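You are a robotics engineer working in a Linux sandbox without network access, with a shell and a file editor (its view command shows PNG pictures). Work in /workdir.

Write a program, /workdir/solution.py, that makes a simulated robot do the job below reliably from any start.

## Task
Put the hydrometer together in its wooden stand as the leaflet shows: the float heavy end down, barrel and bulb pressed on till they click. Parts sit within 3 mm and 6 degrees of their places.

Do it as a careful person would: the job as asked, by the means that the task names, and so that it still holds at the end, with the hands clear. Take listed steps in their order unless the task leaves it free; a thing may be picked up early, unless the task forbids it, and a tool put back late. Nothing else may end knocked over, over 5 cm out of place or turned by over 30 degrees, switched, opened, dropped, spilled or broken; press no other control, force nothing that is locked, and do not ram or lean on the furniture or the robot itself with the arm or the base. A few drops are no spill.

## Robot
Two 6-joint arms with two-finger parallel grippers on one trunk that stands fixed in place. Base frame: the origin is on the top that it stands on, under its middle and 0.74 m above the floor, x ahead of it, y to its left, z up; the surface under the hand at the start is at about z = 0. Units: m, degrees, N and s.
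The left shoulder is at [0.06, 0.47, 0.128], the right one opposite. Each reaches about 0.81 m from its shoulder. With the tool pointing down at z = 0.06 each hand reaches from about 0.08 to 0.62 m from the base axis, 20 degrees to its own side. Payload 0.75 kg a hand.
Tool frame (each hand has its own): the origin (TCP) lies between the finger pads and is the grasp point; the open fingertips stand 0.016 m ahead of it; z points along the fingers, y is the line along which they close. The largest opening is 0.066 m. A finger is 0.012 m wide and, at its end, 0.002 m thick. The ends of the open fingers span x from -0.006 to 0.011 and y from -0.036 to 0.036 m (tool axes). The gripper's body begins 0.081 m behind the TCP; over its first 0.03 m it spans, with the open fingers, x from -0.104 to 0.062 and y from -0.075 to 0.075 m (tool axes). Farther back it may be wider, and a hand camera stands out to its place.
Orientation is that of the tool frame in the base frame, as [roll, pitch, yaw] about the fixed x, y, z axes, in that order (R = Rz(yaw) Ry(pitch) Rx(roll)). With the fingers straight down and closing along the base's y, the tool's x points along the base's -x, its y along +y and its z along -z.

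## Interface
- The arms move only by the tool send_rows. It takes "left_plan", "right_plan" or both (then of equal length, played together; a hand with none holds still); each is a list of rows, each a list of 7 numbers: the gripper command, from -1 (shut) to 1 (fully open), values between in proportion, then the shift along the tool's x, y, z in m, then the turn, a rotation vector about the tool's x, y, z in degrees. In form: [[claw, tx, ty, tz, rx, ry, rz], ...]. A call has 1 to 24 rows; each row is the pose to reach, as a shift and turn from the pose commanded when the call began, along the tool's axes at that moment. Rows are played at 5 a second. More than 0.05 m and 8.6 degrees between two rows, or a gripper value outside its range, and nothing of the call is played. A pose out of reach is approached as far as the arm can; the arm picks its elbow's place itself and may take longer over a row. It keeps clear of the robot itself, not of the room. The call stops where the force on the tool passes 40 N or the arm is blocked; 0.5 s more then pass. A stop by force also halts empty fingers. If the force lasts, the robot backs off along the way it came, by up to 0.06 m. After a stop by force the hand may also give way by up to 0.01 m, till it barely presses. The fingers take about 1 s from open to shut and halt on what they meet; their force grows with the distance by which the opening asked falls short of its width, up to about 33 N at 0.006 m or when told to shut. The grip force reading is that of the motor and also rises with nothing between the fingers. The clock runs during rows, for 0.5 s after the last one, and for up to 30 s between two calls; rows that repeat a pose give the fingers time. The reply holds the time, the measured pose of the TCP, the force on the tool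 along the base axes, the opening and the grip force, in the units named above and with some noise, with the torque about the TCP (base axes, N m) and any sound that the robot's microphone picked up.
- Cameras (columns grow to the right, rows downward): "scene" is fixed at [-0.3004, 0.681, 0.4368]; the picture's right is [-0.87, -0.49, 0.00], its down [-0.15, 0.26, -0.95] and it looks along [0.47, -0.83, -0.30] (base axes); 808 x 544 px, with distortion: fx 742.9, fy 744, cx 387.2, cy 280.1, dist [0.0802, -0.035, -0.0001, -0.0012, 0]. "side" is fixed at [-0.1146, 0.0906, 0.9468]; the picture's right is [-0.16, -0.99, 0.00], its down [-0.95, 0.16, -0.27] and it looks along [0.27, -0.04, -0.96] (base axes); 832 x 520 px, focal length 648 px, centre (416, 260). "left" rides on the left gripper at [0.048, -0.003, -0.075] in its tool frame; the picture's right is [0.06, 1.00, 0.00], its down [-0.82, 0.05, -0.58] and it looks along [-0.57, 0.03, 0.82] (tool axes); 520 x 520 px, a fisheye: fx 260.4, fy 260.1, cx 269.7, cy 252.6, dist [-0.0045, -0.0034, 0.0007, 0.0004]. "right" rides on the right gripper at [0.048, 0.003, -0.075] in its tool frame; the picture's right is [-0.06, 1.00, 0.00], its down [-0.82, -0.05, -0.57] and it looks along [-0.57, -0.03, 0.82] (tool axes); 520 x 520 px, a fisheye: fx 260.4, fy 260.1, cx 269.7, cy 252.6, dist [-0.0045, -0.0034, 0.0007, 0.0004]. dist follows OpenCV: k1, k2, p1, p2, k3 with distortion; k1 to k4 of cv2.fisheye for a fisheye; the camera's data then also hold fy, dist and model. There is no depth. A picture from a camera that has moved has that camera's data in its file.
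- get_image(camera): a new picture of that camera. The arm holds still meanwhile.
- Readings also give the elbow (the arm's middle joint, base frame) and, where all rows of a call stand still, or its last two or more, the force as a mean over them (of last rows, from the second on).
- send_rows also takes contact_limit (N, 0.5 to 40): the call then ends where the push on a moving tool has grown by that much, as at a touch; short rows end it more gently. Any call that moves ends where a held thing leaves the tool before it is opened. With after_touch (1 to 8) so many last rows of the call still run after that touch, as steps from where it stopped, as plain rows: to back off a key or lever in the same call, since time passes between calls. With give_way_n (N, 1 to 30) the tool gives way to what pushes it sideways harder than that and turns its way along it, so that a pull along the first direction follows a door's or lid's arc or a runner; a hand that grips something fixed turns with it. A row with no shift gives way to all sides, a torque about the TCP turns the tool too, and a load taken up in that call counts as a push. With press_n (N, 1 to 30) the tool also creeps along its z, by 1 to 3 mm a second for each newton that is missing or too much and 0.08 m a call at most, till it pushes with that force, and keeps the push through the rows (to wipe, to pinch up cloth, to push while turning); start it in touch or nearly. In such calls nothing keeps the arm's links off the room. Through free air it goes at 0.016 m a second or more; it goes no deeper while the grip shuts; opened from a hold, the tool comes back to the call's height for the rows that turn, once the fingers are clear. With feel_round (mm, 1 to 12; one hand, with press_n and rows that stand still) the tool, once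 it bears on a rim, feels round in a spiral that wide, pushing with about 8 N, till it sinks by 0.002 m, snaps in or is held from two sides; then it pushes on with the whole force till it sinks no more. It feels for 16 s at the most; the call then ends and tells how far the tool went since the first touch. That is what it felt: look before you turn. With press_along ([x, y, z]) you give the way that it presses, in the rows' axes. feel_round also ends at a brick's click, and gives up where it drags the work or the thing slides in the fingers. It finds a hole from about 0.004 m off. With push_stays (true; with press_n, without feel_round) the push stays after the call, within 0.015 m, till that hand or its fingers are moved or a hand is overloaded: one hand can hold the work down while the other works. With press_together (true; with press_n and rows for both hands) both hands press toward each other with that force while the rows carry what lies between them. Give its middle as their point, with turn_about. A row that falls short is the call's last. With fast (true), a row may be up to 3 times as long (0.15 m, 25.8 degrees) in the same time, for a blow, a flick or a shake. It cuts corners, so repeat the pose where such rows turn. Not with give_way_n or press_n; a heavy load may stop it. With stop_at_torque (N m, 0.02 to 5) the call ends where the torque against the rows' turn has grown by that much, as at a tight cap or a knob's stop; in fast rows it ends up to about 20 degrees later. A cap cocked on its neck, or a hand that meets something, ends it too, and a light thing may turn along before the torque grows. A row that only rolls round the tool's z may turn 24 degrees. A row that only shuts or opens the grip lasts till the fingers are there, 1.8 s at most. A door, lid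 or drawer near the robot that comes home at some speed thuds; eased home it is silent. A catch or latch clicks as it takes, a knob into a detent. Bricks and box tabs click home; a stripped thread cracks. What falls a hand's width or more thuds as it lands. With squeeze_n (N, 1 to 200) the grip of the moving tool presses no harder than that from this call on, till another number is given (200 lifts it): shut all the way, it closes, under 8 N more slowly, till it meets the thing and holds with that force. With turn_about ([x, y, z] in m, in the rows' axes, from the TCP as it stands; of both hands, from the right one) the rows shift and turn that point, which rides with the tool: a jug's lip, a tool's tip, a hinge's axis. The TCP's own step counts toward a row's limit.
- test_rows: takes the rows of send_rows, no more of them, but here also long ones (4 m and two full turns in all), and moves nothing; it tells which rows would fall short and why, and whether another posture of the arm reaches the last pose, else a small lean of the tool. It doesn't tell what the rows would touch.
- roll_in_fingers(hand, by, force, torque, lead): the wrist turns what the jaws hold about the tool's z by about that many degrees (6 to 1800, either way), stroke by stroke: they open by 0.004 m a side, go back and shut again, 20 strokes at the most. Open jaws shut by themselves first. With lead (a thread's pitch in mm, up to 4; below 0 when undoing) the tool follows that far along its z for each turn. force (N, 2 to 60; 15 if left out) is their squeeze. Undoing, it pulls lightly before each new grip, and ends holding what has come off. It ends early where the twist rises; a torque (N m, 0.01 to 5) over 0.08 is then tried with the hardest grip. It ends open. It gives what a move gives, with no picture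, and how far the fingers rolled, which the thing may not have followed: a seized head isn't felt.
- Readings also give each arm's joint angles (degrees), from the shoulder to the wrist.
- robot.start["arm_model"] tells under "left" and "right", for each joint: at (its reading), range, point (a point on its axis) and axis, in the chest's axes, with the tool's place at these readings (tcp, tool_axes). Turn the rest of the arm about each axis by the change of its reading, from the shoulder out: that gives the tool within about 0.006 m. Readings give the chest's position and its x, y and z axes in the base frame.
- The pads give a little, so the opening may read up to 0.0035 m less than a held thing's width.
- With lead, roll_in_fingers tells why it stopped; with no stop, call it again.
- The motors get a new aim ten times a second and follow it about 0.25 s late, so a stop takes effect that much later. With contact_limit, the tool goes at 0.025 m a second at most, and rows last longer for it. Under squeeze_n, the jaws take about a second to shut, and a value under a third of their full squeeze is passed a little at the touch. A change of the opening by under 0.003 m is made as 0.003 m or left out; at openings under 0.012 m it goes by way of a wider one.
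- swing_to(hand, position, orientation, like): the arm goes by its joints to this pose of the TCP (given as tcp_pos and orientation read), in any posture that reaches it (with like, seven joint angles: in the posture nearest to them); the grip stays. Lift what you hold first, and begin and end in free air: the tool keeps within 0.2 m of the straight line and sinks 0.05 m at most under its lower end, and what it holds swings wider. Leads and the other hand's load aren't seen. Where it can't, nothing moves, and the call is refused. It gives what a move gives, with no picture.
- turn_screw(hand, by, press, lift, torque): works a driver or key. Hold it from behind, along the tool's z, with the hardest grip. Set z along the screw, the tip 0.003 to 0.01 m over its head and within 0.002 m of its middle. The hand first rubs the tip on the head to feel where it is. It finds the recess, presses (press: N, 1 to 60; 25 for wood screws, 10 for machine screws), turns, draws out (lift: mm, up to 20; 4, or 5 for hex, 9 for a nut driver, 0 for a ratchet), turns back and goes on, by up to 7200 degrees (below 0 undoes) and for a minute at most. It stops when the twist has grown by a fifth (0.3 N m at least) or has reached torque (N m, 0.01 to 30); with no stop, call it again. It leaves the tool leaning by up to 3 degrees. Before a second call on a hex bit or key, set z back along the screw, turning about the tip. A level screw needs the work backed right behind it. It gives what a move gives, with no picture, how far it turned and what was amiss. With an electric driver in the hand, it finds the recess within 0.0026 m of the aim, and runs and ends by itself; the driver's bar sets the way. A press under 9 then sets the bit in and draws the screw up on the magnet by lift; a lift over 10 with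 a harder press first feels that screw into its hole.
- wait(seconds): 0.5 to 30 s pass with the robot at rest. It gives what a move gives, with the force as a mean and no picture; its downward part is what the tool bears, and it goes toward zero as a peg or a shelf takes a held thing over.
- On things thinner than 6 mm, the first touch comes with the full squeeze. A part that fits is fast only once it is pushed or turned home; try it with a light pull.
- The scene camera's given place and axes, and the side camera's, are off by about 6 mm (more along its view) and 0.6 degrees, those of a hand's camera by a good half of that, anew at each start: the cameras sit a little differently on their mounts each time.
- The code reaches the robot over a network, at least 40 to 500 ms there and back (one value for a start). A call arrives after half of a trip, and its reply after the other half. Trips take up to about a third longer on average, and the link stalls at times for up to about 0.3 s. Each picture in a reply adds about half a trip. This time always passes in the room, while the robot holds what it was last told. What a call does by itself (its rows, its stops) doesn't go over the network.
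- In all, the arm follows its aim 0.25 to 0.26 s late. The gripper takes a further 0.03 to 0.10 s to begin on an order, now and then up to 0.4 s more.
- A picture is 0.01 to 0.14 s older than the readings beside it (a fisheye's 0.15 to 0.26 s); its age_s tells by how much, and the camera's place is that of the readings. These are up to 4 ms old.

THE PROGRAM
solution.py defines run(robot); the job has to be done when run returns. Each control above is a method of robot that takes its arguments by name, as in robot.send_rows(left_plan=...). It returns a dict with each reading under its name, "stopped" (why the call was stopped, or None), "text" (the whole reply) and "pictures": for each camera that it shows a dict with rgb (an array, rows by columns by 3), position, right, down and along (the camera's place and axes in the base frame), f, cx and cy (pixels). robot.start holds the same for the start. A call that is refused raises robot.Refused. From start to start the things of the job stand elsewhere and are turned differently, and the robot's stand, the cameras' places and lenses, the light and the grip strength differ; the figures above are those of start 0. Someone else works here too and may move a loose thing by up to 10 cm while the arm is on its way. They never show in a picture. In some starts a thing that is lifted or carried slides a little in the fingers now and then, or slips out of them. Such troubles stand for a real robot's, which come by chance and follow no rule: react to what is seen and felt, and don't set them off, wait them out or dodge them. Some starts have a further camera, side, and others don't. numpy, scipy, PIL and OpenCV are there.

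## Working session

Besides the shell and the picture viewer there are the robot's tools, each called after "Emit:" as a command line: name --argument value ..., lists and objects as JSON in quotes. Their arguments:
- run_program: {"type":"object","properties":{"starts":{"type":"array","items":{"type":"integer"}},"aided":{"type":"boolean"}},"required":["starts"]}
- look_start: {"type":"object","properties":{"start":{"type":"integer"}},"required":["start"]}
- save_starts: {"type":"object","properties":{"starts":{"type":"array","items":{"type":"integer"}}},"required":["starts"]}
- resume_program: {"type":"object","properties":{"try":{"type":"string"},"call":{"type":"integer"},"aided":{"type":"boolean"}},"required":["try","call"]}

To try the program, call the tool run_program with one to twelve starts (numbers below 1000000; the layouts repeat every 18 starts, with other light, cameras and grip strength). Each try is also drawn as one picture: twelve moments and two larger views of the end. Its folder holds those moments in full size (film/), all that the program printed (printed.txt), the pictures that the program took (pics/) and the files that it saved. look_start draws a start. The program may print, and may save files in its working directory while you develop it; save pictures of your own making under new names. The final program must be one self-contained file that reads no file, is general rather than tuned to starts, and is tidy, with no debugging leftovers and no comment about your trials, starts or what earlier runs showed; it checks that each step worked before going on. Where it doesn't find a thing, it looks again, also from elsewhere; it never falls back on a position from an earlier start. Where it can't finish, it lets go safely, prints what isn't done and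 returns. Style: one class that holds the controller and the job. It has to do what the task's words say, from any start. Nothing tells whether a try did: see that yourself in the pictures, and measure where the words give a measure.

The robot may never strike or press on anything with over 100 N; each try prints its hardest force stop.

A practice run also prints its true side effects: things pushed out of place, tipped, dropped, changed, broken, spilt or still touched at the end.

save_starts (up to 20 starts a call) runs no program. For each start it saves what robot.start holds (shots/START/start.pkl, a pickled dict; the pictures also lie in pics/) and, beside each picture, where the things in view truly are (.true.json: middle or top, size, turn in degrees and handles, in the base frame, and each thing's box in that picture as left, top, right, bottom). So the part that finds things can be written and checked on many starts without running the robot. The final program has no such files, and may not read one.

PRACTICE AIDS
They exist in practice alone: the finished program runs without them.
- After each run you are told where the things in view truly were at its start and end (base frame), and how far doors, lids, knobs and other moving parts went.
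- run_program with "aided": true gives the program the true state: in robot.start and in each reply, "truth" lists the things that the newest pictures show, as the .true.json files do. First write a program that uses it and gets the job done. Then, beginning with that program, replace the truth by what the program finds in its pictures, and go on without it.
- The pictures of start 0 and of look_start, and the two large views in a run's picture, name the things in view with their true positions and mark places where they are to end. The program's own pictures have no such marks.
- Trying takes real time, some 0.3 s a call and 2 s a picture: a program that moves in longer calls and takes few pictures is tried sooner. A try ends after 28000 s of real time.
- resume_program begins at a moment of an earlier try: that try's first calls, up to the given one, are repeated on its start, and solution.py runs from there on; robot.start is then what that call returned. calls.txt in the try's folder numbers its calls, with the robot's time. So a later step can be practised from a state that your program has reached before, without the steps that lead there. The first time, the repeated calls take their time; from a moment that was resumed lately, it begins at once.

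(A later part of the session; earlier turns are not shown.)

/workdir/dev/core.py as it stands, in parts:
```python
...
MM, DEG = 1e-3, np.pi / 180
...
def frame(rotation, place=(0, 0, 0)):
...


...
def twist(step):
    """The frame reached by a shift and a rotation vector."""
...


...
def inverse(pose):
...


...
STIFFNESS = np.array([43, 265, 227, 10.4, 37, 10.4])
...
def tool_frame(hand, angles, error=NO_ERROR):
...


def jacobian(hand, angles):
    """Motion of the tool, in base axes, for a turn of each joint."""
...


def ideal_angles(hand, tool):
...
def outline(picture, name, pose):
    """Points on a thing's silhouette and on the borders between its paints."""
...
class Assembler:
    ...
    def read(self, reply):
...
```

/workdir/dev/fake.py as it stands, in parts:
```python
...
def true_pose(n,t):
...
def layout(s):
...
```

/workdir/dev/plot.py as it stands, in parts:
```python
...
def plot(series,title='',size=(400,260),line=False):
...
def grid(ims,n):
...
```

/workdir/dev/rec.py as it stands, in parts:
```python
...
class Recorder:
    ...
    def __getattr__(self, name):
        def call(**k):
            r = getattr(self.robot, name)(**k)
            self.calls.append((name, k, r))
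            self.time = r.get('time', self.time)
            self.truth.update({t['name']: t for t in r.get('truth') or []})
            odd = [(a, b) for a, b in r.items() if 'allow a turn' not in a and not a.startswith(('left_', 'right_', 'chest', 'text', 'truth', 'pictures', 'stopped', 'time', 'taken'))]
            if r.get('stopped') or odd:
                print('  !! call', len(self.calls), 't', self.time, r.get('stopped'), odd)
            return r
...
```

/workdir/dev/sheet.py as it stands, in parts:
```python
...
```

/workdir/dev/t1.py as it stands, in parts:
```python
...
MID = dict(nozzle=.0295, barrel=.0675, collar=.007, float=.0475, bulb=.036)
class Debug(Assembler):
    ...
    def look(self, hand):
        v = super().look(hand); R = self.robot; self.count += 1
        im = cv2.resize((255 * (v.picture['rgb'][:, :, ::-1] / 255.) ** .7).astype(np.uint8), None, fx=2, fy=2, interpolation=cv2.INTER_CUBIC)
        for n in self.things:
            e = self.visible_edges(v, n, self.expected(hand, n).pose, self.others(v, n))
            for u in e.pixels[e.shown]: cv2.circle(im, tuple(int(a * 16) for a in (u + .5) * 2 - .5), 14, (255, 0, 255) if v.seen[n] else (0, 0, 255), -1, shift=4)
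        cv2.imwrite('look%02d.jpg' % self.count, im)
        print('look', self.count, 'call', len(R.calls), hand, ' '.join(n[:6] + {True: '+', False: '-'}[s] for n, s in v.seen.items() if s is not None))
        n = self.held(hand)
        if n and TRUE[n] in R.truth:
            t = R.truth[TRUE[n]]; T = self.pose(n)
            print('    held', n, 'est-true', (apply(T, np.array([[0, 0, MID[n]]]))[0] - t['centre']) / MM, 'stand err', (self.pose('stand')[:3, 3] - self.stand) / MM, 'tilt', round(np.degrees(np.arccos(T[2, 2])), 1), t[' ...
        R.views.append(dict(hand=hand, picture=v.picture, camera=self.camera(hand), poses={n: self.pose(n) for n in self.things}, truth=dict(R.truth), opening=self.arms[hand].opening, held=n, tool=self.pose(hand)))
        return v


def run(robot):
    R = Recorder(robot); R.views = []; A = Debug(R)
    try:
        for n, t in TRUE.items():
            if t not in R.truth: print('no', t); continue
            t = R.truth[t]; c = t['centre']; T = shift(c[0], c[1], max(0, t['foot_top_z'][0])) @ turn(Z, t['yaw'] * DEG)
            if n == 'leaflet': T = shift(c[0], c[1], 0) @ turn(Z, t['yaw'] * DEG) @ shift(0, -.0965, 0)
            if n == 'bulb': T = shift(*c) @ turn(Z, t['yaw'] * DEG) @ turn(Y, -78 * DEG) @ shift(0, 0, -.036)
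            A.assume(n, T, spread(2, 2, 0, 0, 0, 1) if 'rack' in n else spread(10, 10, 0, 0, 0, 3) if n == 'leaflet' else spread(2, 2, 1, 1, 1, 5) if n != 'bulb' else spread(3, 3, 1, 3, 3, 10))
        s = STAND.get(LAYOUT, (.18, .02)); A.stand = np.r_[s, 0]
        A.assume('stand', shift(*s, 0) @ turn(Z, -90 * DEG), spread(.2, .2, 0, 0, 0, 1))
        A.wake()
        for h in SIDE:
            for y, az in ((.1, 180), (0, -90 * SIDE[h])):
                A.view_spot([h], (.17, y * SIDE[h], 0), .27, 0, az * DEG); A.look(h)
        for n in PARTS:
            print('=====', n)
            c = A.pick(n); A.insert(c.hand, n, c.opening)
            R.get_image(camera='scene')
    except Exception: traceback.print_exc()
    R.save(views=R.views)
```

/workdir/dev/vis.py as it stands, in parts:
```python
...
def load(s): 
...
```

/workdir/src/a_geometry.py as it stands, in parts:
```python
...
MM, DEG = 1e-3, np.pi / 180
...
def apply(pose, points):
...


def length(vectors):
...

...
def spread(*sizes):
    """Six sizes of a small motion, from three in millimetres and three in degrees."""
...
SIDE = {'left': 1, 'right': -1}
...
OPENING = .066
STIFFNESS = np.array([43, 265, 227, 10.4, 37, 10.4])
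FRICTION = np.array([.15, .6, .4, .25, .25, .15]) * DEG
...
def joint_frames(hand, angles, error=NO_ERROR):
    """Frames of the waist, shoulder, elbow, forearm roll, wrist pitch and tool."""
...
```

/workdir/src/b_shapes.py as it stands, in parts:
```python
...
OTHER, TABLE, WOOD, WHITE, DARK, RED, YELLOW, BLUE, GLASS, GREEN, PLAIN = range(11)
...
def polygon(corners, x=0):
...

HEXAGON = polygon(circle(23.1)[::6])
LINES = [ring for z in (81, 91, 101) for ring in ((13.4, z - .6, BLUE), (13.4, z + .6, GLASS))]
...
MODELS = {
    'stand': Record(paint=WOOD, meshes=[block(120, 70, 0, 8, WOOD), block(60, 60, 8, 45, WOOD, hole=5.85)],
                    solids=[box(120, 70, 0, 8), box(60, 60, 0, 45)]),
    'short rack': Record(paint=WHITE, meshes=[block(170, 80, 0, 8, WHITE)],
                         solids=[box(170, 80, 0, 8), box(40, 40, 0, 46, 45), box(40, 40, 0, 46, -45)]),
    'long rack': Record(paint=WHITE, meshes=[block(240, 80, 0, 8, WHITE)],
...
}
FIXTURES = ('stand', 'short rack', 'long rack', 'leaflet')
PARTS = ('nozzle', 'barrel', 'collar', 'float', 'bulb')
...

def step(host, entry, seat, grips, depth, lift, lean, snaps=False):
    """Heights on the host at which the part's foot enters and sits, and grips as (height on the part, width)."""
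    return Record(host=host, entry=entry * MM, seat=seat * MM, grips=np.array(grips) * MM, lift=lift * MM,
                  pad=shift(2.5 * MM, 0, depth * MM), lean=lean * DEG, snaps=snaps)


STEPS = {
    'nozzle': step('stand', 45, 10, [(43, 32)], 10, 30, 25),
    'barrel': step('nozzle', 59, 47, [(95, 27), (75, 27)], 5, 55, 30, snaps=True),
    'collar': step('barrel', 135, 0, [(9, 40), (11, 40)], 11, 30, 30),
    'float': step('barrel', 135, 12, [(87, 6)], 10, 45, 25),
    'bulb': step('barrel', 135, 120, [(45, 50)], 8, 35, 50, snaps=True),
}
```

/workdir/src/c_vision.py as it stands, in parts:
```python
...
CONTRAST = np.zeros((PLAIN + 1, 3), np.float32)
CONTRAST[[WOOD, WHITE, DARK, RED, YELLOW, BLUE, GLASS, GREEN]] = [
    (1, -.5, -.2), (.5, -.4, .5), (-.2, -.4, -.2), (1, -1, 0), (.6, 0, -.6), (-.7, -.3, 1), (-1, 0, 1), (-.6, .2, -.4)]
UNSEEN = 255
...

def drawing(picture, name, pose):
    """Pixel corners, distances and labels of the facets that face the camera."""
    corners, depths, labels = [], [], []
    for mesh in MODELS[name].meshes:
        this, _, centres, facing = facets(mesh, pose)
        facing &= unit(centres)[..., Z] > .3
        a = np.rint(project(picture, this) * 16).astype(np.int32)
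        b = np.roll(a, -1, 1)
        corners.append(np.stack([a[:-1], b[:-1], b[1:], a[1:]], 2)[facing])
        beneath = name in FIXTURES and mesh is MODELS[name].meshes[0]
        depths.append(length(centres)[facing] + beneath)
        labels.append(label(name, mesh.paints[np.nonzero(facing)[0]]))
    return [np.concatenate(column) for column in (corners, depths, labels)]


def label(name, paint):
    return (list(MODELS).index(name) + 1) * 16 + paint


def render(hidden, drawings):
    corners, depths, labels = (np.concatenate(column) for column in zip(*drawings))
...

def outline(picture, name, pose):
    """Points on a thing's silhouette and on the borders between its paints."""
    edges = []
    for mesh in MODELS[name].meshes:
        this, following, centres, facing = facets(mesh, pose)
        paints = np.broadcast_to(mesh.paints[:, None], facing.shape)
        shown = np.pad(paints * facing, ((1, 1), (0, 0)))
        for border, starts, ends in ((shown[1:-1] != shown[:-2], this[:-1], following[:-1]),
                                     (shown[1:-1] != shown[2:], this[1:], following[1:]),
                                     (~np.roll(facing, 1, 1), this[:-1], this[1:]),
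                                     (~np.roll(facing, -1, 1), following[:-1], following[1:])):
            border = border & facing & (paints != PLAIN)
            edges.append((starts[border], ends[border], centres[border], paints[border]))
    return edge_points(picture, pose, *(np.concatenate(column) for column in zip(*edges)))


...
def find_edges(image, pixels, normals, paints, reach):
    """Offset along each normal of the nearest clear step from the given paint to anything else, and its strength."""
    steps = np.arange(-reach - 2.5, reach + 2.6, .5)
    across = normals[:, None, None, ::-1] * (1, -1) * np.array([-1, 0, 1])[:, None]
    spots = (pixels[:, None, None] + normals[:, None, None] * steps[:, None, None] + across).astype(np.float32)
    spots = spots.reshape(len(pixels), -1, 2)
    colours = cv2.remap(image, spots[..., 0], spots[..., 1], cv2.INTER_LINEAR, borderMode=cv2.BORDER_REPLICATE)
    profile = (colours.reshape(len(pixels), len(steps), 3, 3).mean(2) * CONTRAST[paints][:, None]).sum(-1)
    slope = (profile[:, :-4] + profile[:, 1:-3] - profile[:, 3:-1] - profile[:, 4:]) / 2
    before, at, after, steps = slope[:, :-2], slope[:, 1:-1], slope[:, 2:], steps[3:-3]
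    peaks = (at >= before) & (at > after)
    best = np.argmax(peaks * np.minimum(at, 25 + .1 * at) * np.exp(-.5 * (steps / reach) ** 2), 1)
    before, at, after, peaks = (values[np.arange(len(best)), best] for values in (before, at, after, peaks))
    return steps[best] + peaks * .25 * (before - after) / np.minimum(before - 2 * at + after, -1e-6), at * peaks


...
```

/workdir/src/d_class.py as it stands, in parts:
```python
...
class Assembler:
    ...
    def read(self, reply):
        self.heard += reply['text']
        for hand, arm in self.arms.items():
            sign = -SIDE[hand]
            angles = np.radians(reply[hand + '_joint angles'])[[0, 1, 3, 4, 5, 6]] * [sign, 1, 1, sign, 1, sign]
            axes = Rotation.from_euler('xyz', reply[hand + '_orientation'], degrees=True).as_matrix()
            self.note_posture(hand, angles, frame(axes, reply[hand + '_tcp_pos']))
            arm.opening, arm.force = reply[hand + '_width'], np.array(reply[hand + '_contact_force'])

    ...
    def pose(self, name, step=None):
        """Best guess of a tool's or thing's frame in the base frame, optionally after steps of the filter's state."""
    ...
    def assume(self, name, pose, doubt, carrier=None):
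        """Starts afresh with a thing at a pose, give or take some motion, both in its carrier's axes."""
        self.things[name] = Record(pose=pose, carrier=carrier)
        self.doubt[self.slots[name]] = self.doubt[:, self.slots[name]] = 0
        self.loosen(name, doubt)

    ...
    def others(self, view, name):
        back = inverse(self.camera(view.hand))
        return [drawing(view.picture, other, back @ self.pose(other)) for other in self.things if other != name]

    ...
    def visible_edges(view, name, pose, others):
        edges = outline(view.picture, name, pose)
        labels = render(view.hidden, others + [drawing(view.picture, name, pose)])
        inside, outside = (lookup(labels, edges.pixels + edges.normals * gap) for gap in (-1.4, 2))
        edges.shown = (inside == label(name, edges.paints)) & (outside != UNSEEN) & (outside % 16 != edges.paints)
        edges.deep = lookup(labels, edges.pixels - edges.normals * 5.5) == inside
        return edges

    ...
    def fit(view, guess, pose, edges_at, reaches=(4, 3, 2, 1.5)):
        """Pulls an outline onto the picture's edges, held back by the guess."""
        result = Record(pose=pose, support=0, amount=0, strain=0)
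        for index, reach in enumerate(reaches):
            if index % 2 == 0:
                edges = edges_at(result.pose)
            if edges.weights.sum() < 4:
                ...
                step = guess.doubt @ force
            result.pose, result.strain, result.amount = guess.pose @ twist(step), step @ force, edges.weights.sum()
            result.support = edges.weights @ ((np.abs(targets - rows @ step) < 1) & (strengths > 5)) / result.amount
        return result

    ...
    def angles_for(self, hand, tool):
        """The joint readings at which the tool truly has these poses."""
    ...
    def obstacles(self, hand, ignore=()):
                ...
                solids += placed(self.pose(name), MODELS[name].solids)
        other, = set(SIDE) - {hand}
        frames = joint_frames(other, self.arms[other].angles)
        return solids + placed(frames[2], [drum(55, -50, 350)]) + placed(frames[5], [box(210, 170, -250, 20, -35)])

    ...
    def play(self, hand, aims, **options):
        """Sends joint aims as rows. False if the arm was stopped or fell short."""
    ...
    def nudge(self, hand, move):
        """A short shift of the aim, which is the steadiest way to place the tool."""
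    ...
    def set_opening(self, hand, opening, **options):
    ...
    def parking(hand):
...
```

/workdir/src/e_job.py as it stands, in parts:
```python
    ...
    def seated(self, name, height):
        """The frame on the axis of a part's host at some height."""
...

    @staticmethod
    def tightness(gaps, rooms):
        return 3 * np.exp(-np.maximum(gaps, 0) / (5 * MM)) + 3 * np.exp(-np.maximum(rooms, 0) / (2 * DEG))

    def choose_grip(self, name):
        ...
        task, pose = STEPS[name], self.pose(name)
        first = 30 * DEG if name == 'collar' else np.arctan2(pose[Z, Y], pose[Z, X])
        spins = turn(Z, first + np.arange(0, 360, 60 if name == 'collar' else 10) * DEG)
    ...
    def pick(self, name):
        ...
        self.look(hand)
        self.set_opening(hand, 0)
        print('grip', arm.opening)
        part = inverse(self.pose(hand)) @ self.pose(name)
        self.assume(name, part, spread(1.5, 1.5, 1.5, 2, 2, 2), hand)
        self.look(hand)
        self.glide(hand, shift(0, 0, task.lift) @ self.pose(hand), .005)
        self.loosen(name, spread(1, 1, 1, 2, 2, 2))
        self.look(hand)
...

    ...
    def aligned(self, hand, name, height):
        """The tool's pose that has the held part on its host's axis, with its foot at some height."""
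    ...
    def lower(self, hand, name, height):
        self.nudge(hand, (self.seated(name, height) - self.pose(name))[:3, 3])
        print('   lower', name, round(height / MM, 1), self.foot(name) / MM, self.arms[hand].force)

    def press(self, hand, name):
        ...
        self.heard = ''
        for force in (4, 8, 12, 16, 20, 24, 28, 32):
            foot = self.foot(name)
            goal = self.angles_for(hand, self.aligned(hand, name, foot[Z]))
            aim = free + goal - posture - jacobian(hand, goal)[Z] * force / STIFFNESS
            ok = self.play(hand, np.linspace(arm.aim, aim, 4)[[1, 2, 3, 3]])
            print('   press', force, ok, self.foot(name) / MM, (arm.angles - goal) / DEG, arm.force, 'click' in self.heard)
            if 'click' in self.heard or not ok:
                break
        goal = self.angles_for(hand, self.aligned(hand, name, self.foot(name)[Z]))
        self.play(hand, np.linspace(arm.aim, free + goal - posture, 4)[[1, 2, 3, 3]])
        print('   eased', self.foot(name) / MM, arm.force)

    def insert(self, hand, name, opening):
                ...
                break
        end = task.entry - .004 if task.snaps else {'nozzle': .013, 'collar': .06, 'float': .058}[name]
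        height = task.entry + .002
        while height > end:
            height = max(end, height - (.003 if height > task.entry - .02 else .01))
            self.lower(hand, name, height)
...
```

View /workdir/v/a.png

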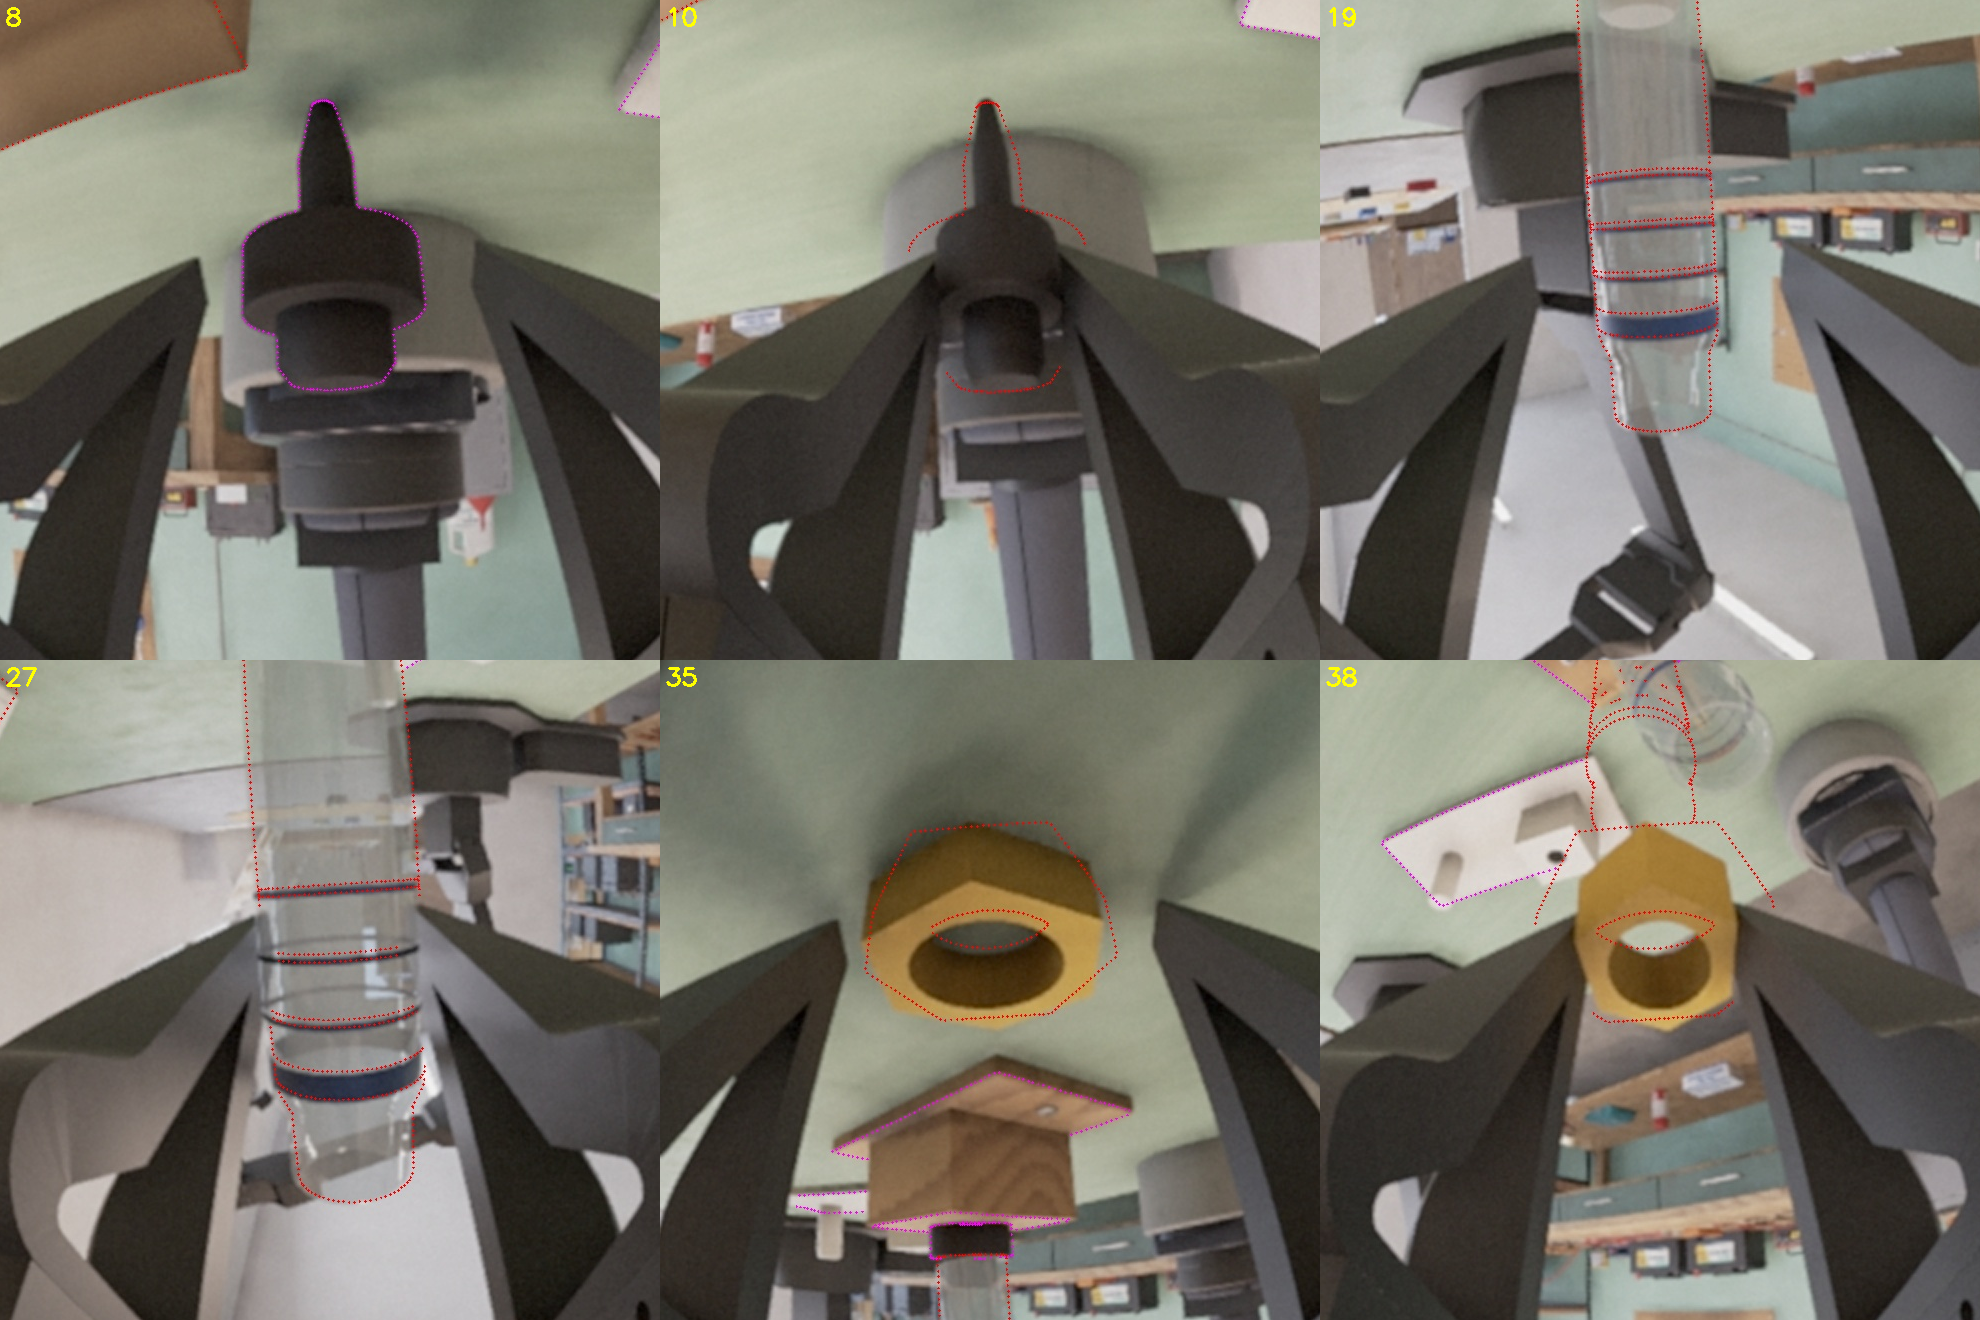

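```bash
cd /workdir/dev; python sheet.py 16 18 26 28 61 63 67 full
```

```text
(no output)
```

View /workdir/v/a.png

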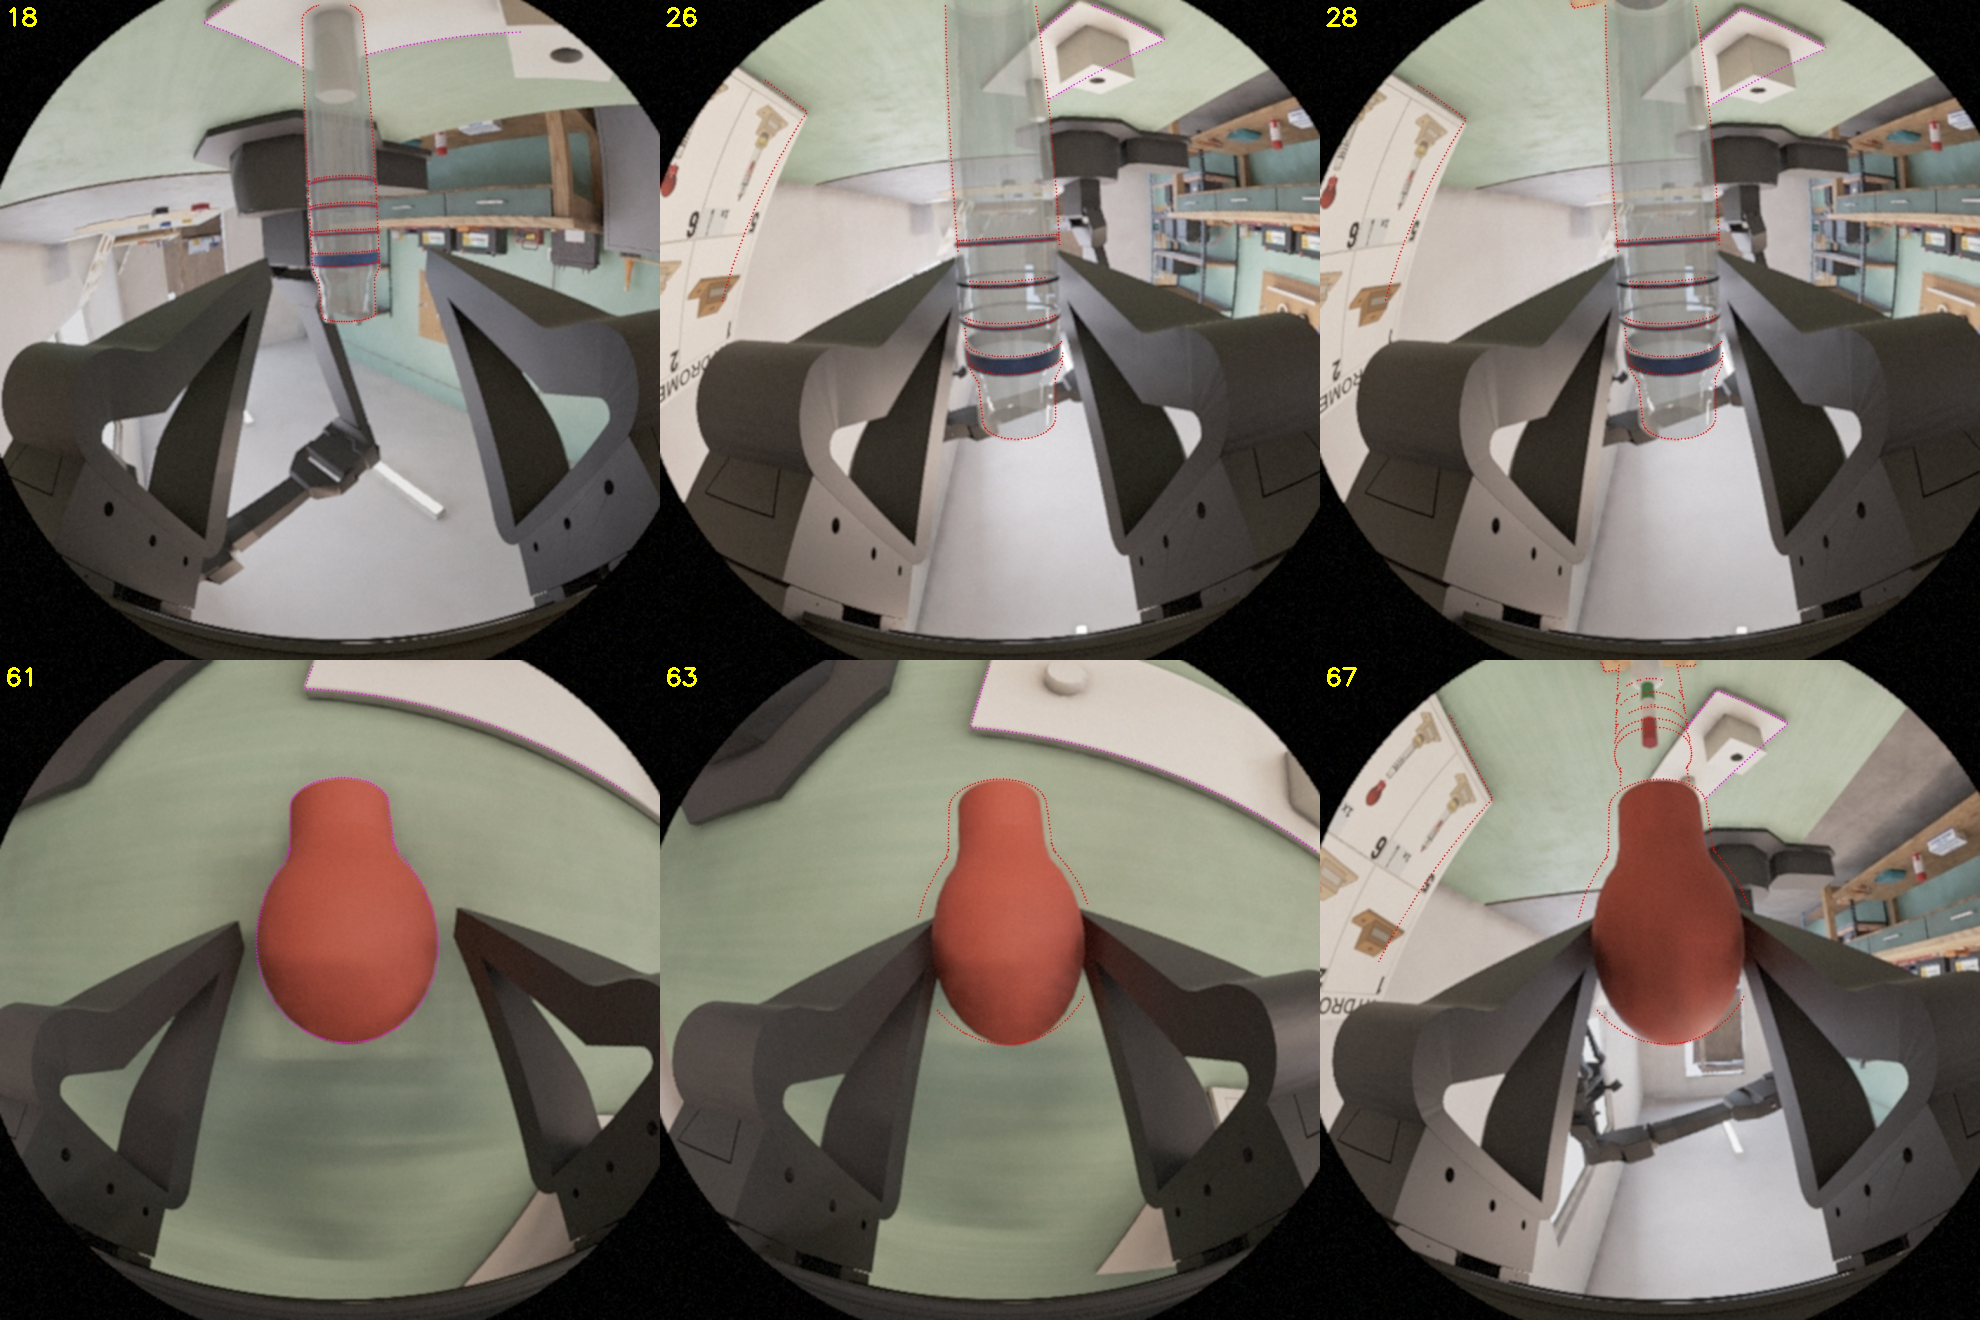

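```bash
cd /workdir/dev; cat > stiff.py <<'E'
from fake import *; import pickle,sys,glob; from plot import *
D=pickle.load(open(glob.glob('/workdir/runs/%s/rec.pkl'%sys.argv[1])[0],'rb'))
A=Assembler(Record(start=D['start'])); rows=[]
for i,(n,k,r) in enumerate(D['calls']):
    if n=='get_image': continue
    A.read(r)
    if n=='swing_to':
        h=k['hand']; A.arms[h].aim=ideal_angles(h,frame(Rotation.from_euler('xyz',k['orientation'],degrees=True).as_matrix(),k['position'])); continue
    h='left' if 'left_plan' in k else 'right'; arm=A.arms[h]; m=np.array(k[h+'_plan'][-1][1:]); m[3:]*=DEG
    arm.aim=ideal_angles(h,tool_frame(h,arm.aim)@twist(m))
    if r['stopped']: arm.aim=arm.angles.copy(); break
    w=np.r_[r[h+'_contact_force'],r[h+'_ft_torque']]; rows.append((i,(arm.aim-arm.angles),-jacobian(h,arm.angles).T@w))
lag=np.array([r[1] for r in rows]); tau=np.array([r[2] for r in rows])
for j in range(6): print(j,np.polyfit(lag[:,j],tau[:,j],1),STIFFNESS[j])
cv2.imwrite('/workdir/v/a.png',grid([plot([(lag[:,j]/DEG,tau[:,j])],'j%d'%j) for j in range(6)],3))
E
python stiff.py 016_start9
```

```text
0 [15.87 -0.2 ] 43.0
1 [155.18   2.01] 265.0
2 [201.06   1.63] 227.0
3 [29.24 -0.15] 10.4
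4 [101.11  -0.36] 37.0
5 [-1.01  0.01] 10.4
```

View /workdir/v/a.png

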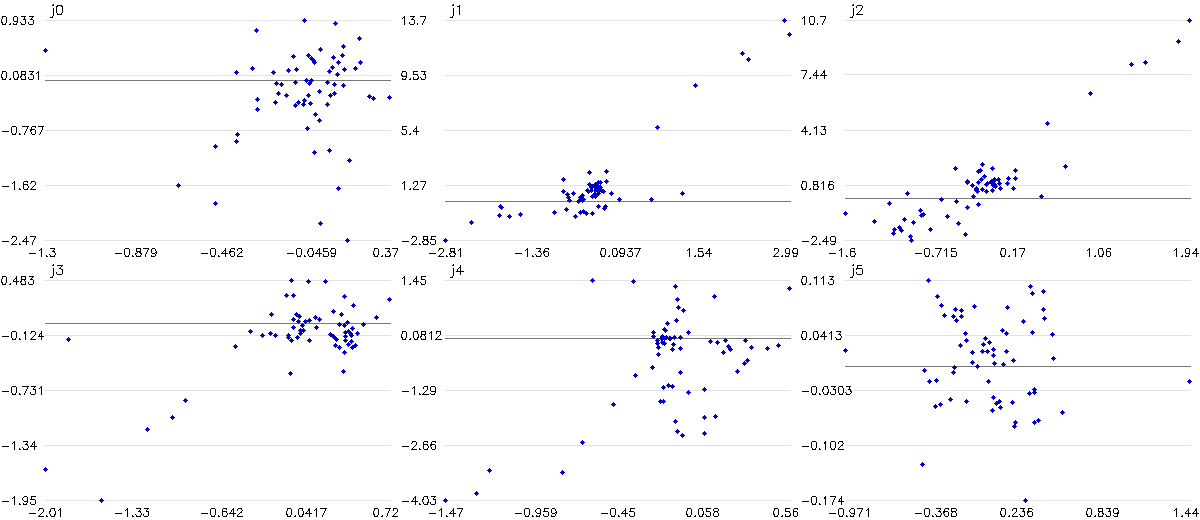

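```bash
cd /workdir
cd dev; cat > glass.py <<'E'
from fake import *; import pickle; from plot import *
D=pickle.load(open('/workdir/runs/016_start9/rec.pkl','rb'))['views']; V=pickle.load(open('/workdir/runs/012_start0/rec.pkl','rb'))['views']
ims=[]
for v in V[7:11]+[D[0],D[17]]:
    T=v['poses']['barrel'] if 'poses' in v else true_pose('barrel',layout(0)['clear barrel'])
    e=outline(v['picture'],'barrel',inverse(v['camera'])@T); c=(e.pixels.min(0)+e.pixels.max(0))/2
    im=cv2.getRectSubPix(v['picture']['rgb'],(160,300),tuple(np.round(c)))[:,:,::-1]
    ims.append(cv2.resize((255*(im/255.)**.7).astype(np.uint8),None,fx=2,fy=2,interpolation=cv2.INTER_CUBIC))
    f=cv2.GaussianBlur(im.astype(np.float32),(0,0),1); g=np.sqrt(cv2.Sobel(f,-1,1,0)**2+cv2.Sobel(f,-1,0,1)**2)/8
    ims.append(cv2.resize(np.clip(g*40,0,255).astype(np.uint8),None,fx=2,fy=2,interpolation=cv2.INTER_CUBIC))
cv2.imwrite('/workdir/v/a.png',grid(ims[::2]+ims[1::2],6))
E
python glass.py
```

```text
(no output)
```

View /workdir/v/a.png

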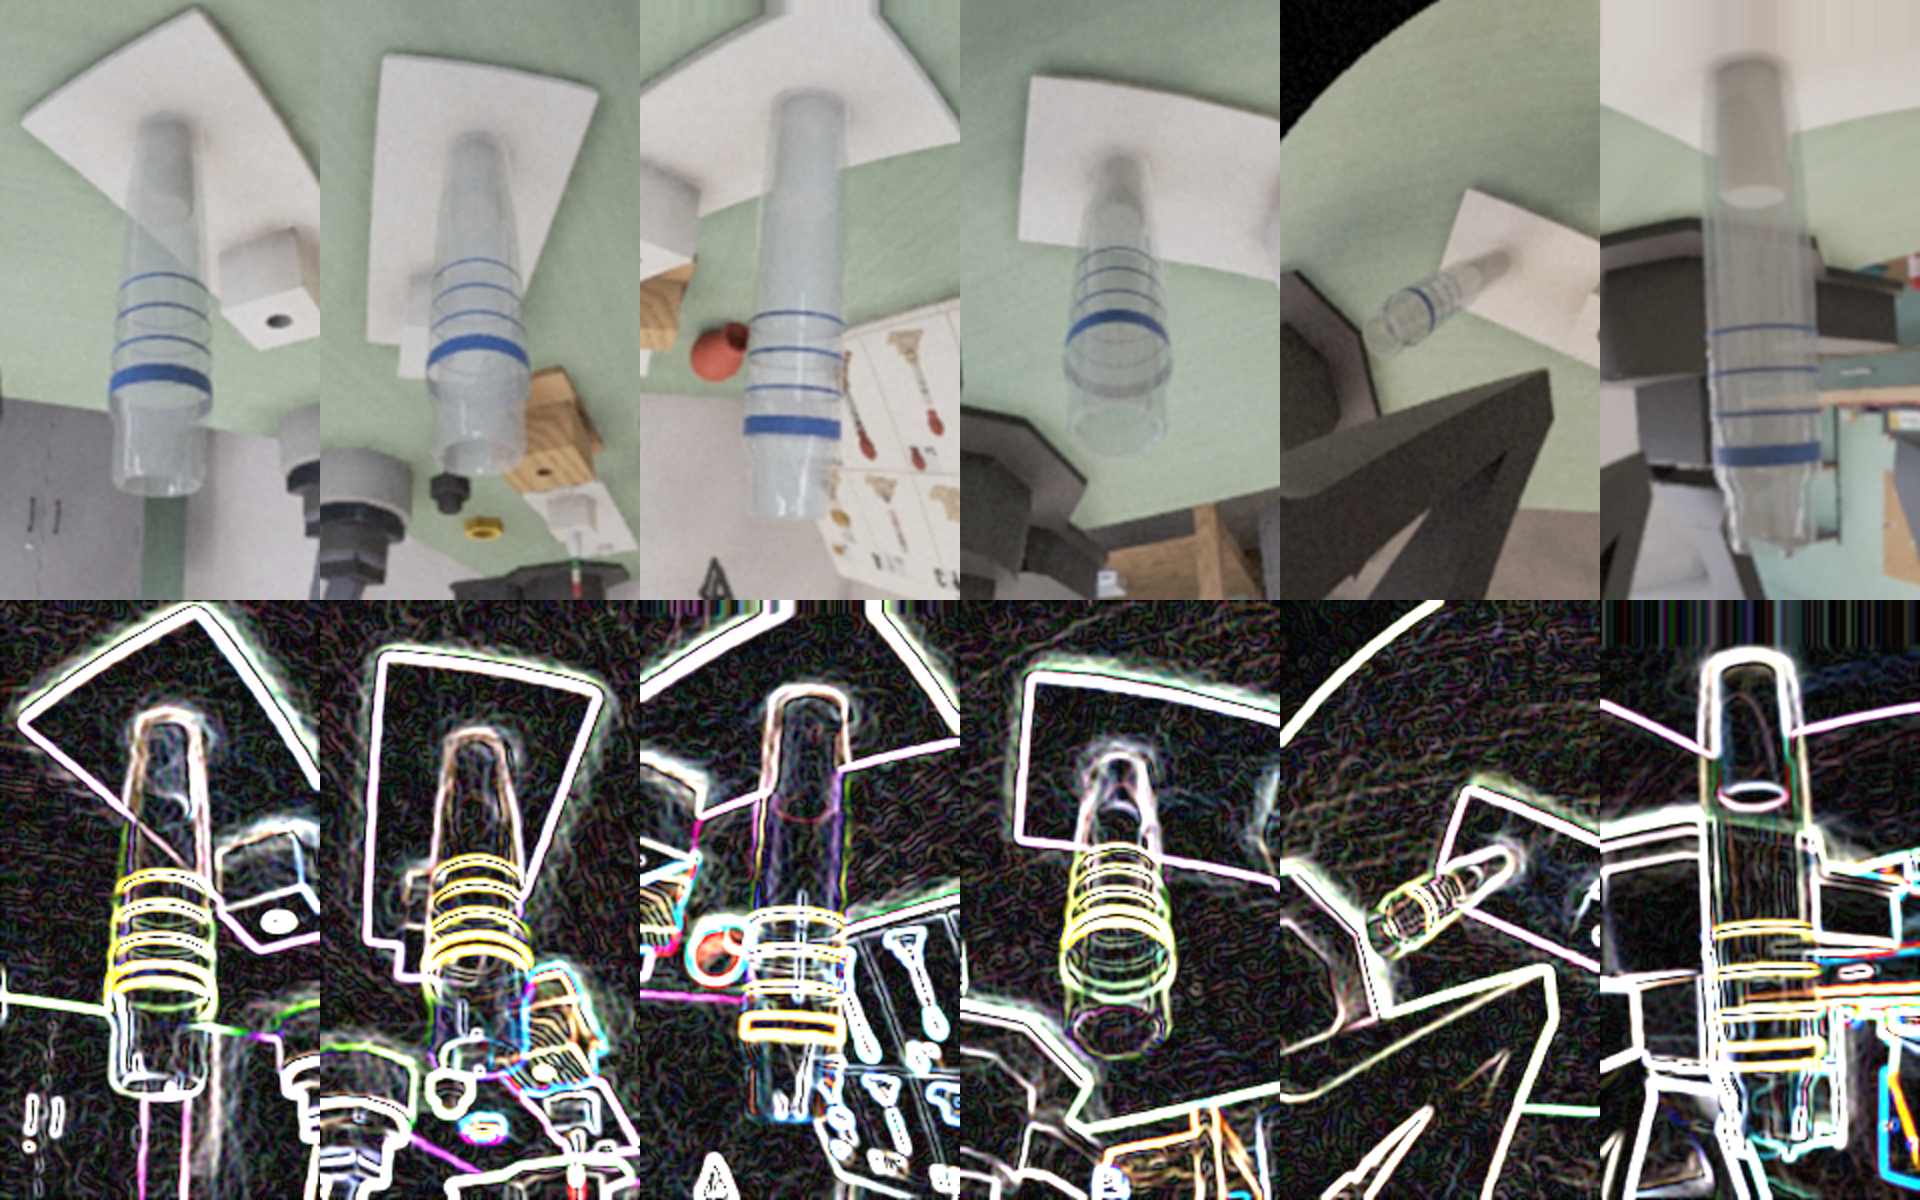

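```bash
cd /workdir; python - <<'E'
def sub(f,pairs):
    s=open(f).read()
    for a,b in pairs:
        assert a in s,(f,a)
        s=s.replace(a,b)
    open(f,'w').write(s)
sub('src/a_geometry.py',[("STIFFNESS = np.array([43, 265, 227, 10.4, 37, 10.4])","STIFFNESS = np.array([130, 220, 260, 55, 150, 30])")])
sub('src/b_shapes.py',[("FIXTURES = (","for number, shape in enumerate(MODELS.values()):\n    shape.label = 16 * (number + 1)\nFIXTURES = ("),
("HEXAGON = polygon(",'''def squashed(shape, direction, factor):
    """A soft thing as it looks between the fingers."""
    meshes = [Record(points=mesh.points + (factor - 1) * (mesh.points @ direction)[..., None] * direction,
                     paints=mesh.paints) for mesh in shape.meshes]
    return Record(**{**vars(shape), 'meshes': meshes})


HEXAGON = polygon('''),
("def step(host, entry, seat, grips, depth, lift, lean, snaps=False):","def step(host, entry, seat, grips, depth, lift, lean, squeeze, snaps=False):"),
("lean=lean * DEG, snaps=snaps)","lean=lean * DEG, squeeze=squeeze, snaps=snaps)"),
("[(43, 32)], 10, 30, 25)","[(43, 32)], 10, 30, 25, 8)"),
("[(95, 27), (75, 27)], 5, 55, 30, snaps=True)","[(127, 22.6), (100, 26.6)], 10, 55, 20, 200, snaps=True)"),
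("11, 30, 30)","11, 30, 30, 3)"),("10, 45, 25)","10, 45, 25, 15)"),("8, 35, 50, snaps","8, 35, 50, 200, snaps")])
sub('src/c_vision.py',[("def drawing(picture, name, pose):","def drawing(picture, shape, pose):"),
("    for mesh in MODELS[name].meshes:\n        this, _,","    for mesh in shape.meshes:\n        this, _,"),
("beneath = name in FIXTURES and mesh is MODELS[name].meshes[0]","beneath = shape.paint in (WOOD, WHITE) and mesh is shape.meshes[0]"),
("labels.append(label(name, mesh.paints[np.nonzero(facing)[0]]))","labels.append(shape.label + mesh.paints[np.nonzero(facing)[0]])"),
('''def label(name, paint):
    return (list(MODELS).index(name) + 1) * 16 + paint


''',''),
("def outline(picture, name, pose):","def outline(picture, shape, pose):"),
("    for mesh in MODELS[name].meshes:\n        this, following","    for mesh in shape.meshes:\n        this, following"),
("        shown = np.pad(paints * facing, ((1, 1), (0, 0)))\n","        shown = np.pad(paints * facing, ((1, 1), (0, 0)))\n        below, above = ((shown[1:-1] != beside) & (beside != BLUE) for beside in (shown[:-2], shown[2:]))\n"),
("((shown[1:-1] != shown[:-2], this[:-1], following[:-1]),\n                                     (shown[1:-1] != shown[2:], this[1:], following[1:]),","((below, this[:-1], following[:-1]), (above, this[1:], following[1:]),"),
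('''    profile = (colours.reshape(len(pixels), len(steps), 3, 3).mean(2) * CONTRAST[paints][:, None]).sum(-1)
    slope = (profile[:, :-4] + profile[:, 1:-3] - profile[:, 3:-1] - profile[:, 4:]) / 2
''','''    profile = colours.reshape(len(pixels), len(steps), 3, 3).mean(2)
    change = (profile[:, :-4] + profile[:, 1:-3] - profile[:, 3:-1] - profile[:, 4:]) / 2
    slope = np.where(paints[:, None] == GLASS, np.minimum(length(change), 7 + .05 * length(change)),
                     (change * CONTRAST[paints][:, None]).sum(-1))
'''),
("[[WOOD, WHITE, DARK, RED, YELLOW, BLUE, GLASS, GREEN]]","[[WOOD, WHITE, DARK, RED, YELLOW, BLUE, GREEN]]"),
("(-.7, -.3, 1), (-1, 0, 1), ","(-.7, -.4, .5), ")])
sub('src/d_class.py',[("self.things[name] = Record(pose=pose, carrier=carrier)","self.things[name] = Record(pose=pose, carrier=carrier, shape=MODELS[name])"),
("[drawing(view.picture, other, back @ self.pose(other)) for other in self.things if other != name]","[drawing(view.picture, thing.shape, back @ self.pose(other))\n                for other, thing in self.things.items() if other != name]"),
('''    @staticmethod
    def visible_edges(view, name, pose, others):
        edges = outline(view.picture, name, pose)
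        labels = render(view.hidden, others + [drawing(view.picture, name, pose)])''','''    def visible_edges(self, view, name, pose, others):
        shape = self.things[name].shape
        edges = outline(view.picture, shape, pose)
        labels = render(view.hidden, others + [drawing(view.picture, shape, pose)])'''),
("(inside == label(name, edges.paints))","(inside == shape.label + edges.paints)"),
('''            result.pose, result.strain, result.amount = guess.pose @ twist(step), step @ force, edges.weights.sum()
            result.support = edges.weights @ ((np.abs(targets - rows @ step) < 1) & (strengths > 5)) / result.amount
''','''            telling = edges.weights * np.where(edges.paints == GLASS, .15, 1)
            result.pose, result.strain, result.amount = guess.pose @ twist(step), step @ force, telling.sum()
            result.support = telling @ ((np.abs(targets - rows @ step) < 1) & (strengths > 5)) / result.amount
'''),
("        self.heard += reply['text']\n","        self.heard += reply.get('heard', '')\n"),
('''        other, = set(SIDE) - {hand}
        frames = joint_frames(other, self.arms[other].angles)
''','''        other, = set(SIDE) - {hand}
        frames = joint_frames(other, self.parking(other))
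'''),
])
sub('src/e_job.py',[("first = 30 * DEG if","first = 0 if"),
("        self.set_opening(hand, 0)\n        print('grip', arm.opening)\n","        if name in ('nozzle', 'collar', 'bulb'):\n            for n in (1, 2, 3, 5, 8, 15, 200):\n                if n <= task.squeeze:\n                    self.set_opening(hand, 0, squeeze_n=n); self.play(hand, np.array([arm.aim] * 3)); print('squeeze', n, arm.opening)\n        self.set_opening(hand, 0, squeeze_n=task.squeeze)\n        print('grip', arm.opening)\n"),
("2, 2, 2), hand)\n","2, 2, 2), hand)\n        if name in ('nozzle', 'collar', 'bulb'):\n            self.things[name].shape = squashed(MODELS[name], part[Y, :3], min(1, (arm.opening + .001) / choice.width))\n"),
('''        self.nudge(hand, (self.seated(name, height) - self.pose(name))[:3, 3])
        print('   lower', name, round(height / MM, 1), self.foot(name) / MM, self.arms[hand].force)
''','''        move = (self.seated(name, height) - self.pose(name))[:3, 3]
        self.nudge(hand, np.r_[move[:2], min(move[Z], 0)])
        print('  ', round(height / MM), np.round(self.foot(name) / MM, 1), self.arms[hand].force[Z], end=';')
'''),
('''        for force in (4, 8, 12, 16, 20, 24, 28, 32):
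            foot = self.foot(name)
            goal = self.angles_for(hand, self.aligned(hand, name, foot[Z]))
''','''        goal = self.angles_for(hand, self.aligned(hand, name, STEPS[name].seat))
        for force in (0, 3, 6, 9, 12, 15, 18, 21, 24, 27, 30):
'''),
("arm.force, 'click' in self.heard)\n            if 'click' in self.heard or not ok:","arm.force, self.heard)\n            if 'snap' in self.heard or not ok:"),
("        goal = self.angles_for(hand, self.aligned(hand, name, self.foot(name)[Z]))\n",""),
("(.003 if height > task.entry - .02 else .01)","(.002 if height > task.entry - .008 else .008)"),
("        end = task.entry - .004","        end = task.entry - .006"),
])
sub('dev/rec.py',[("'time', 'taken')","'time', 'taken', 'stops so')")])
sub('dev/t1.py',[("print('look', self.count, 'call', len(R.calls), hand, ' '.join(n[:6] + {True: '+', False: '-'}[s] for n, s in v.seen.items() if s is not None))","print('\\nL%d c%d %s' % (self.count, len(R.calls), hand[0]), ' '.join(n[:3] + {True: '+', False: '-'}[s] for n, s in v.seen.items() if s is not None), end=' ')"),
("print('    held', n, 'est-true', (apply(T, np.array([[0, 0, MID[n]]]))[0] - t['centre']) / MM, 'stand err', (self.pose('stand')[:3, 3] - self.stand) / MM, 'tilt', round(np.degrees(np.arccos(T[2, 2])), 1), t['tilt'], 'inhand', self.things[n].pose[:3, 3] / MM, self.things[n].pose[:3, 2], 'open', self.arms[hand].opening)","print('err', np.round((apply(T, np.array([[0, 0, MID[n]]]))[0] - t['centre']) / MM, 1), 'tilt', round(np.degrees(np.arccos(T[2, 2])), 1), t['tilt'], np.round(self.things[n].pose[:3, 3] / MM, 1), end=' ')"),
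("t['yaw'] * DEG)\n            if n == 'leaflet'","(t['yaw'] + 30 * (n == 'collar')) * DEG)\n            if n == 'leaflet'"),
("spread(2, 2, 1, 1, 1, 5)","spread(2, 2, 1, 1, 1, 15)")])
E
python dev/build.py rec.py t1.py
```

```text
(no output)
```

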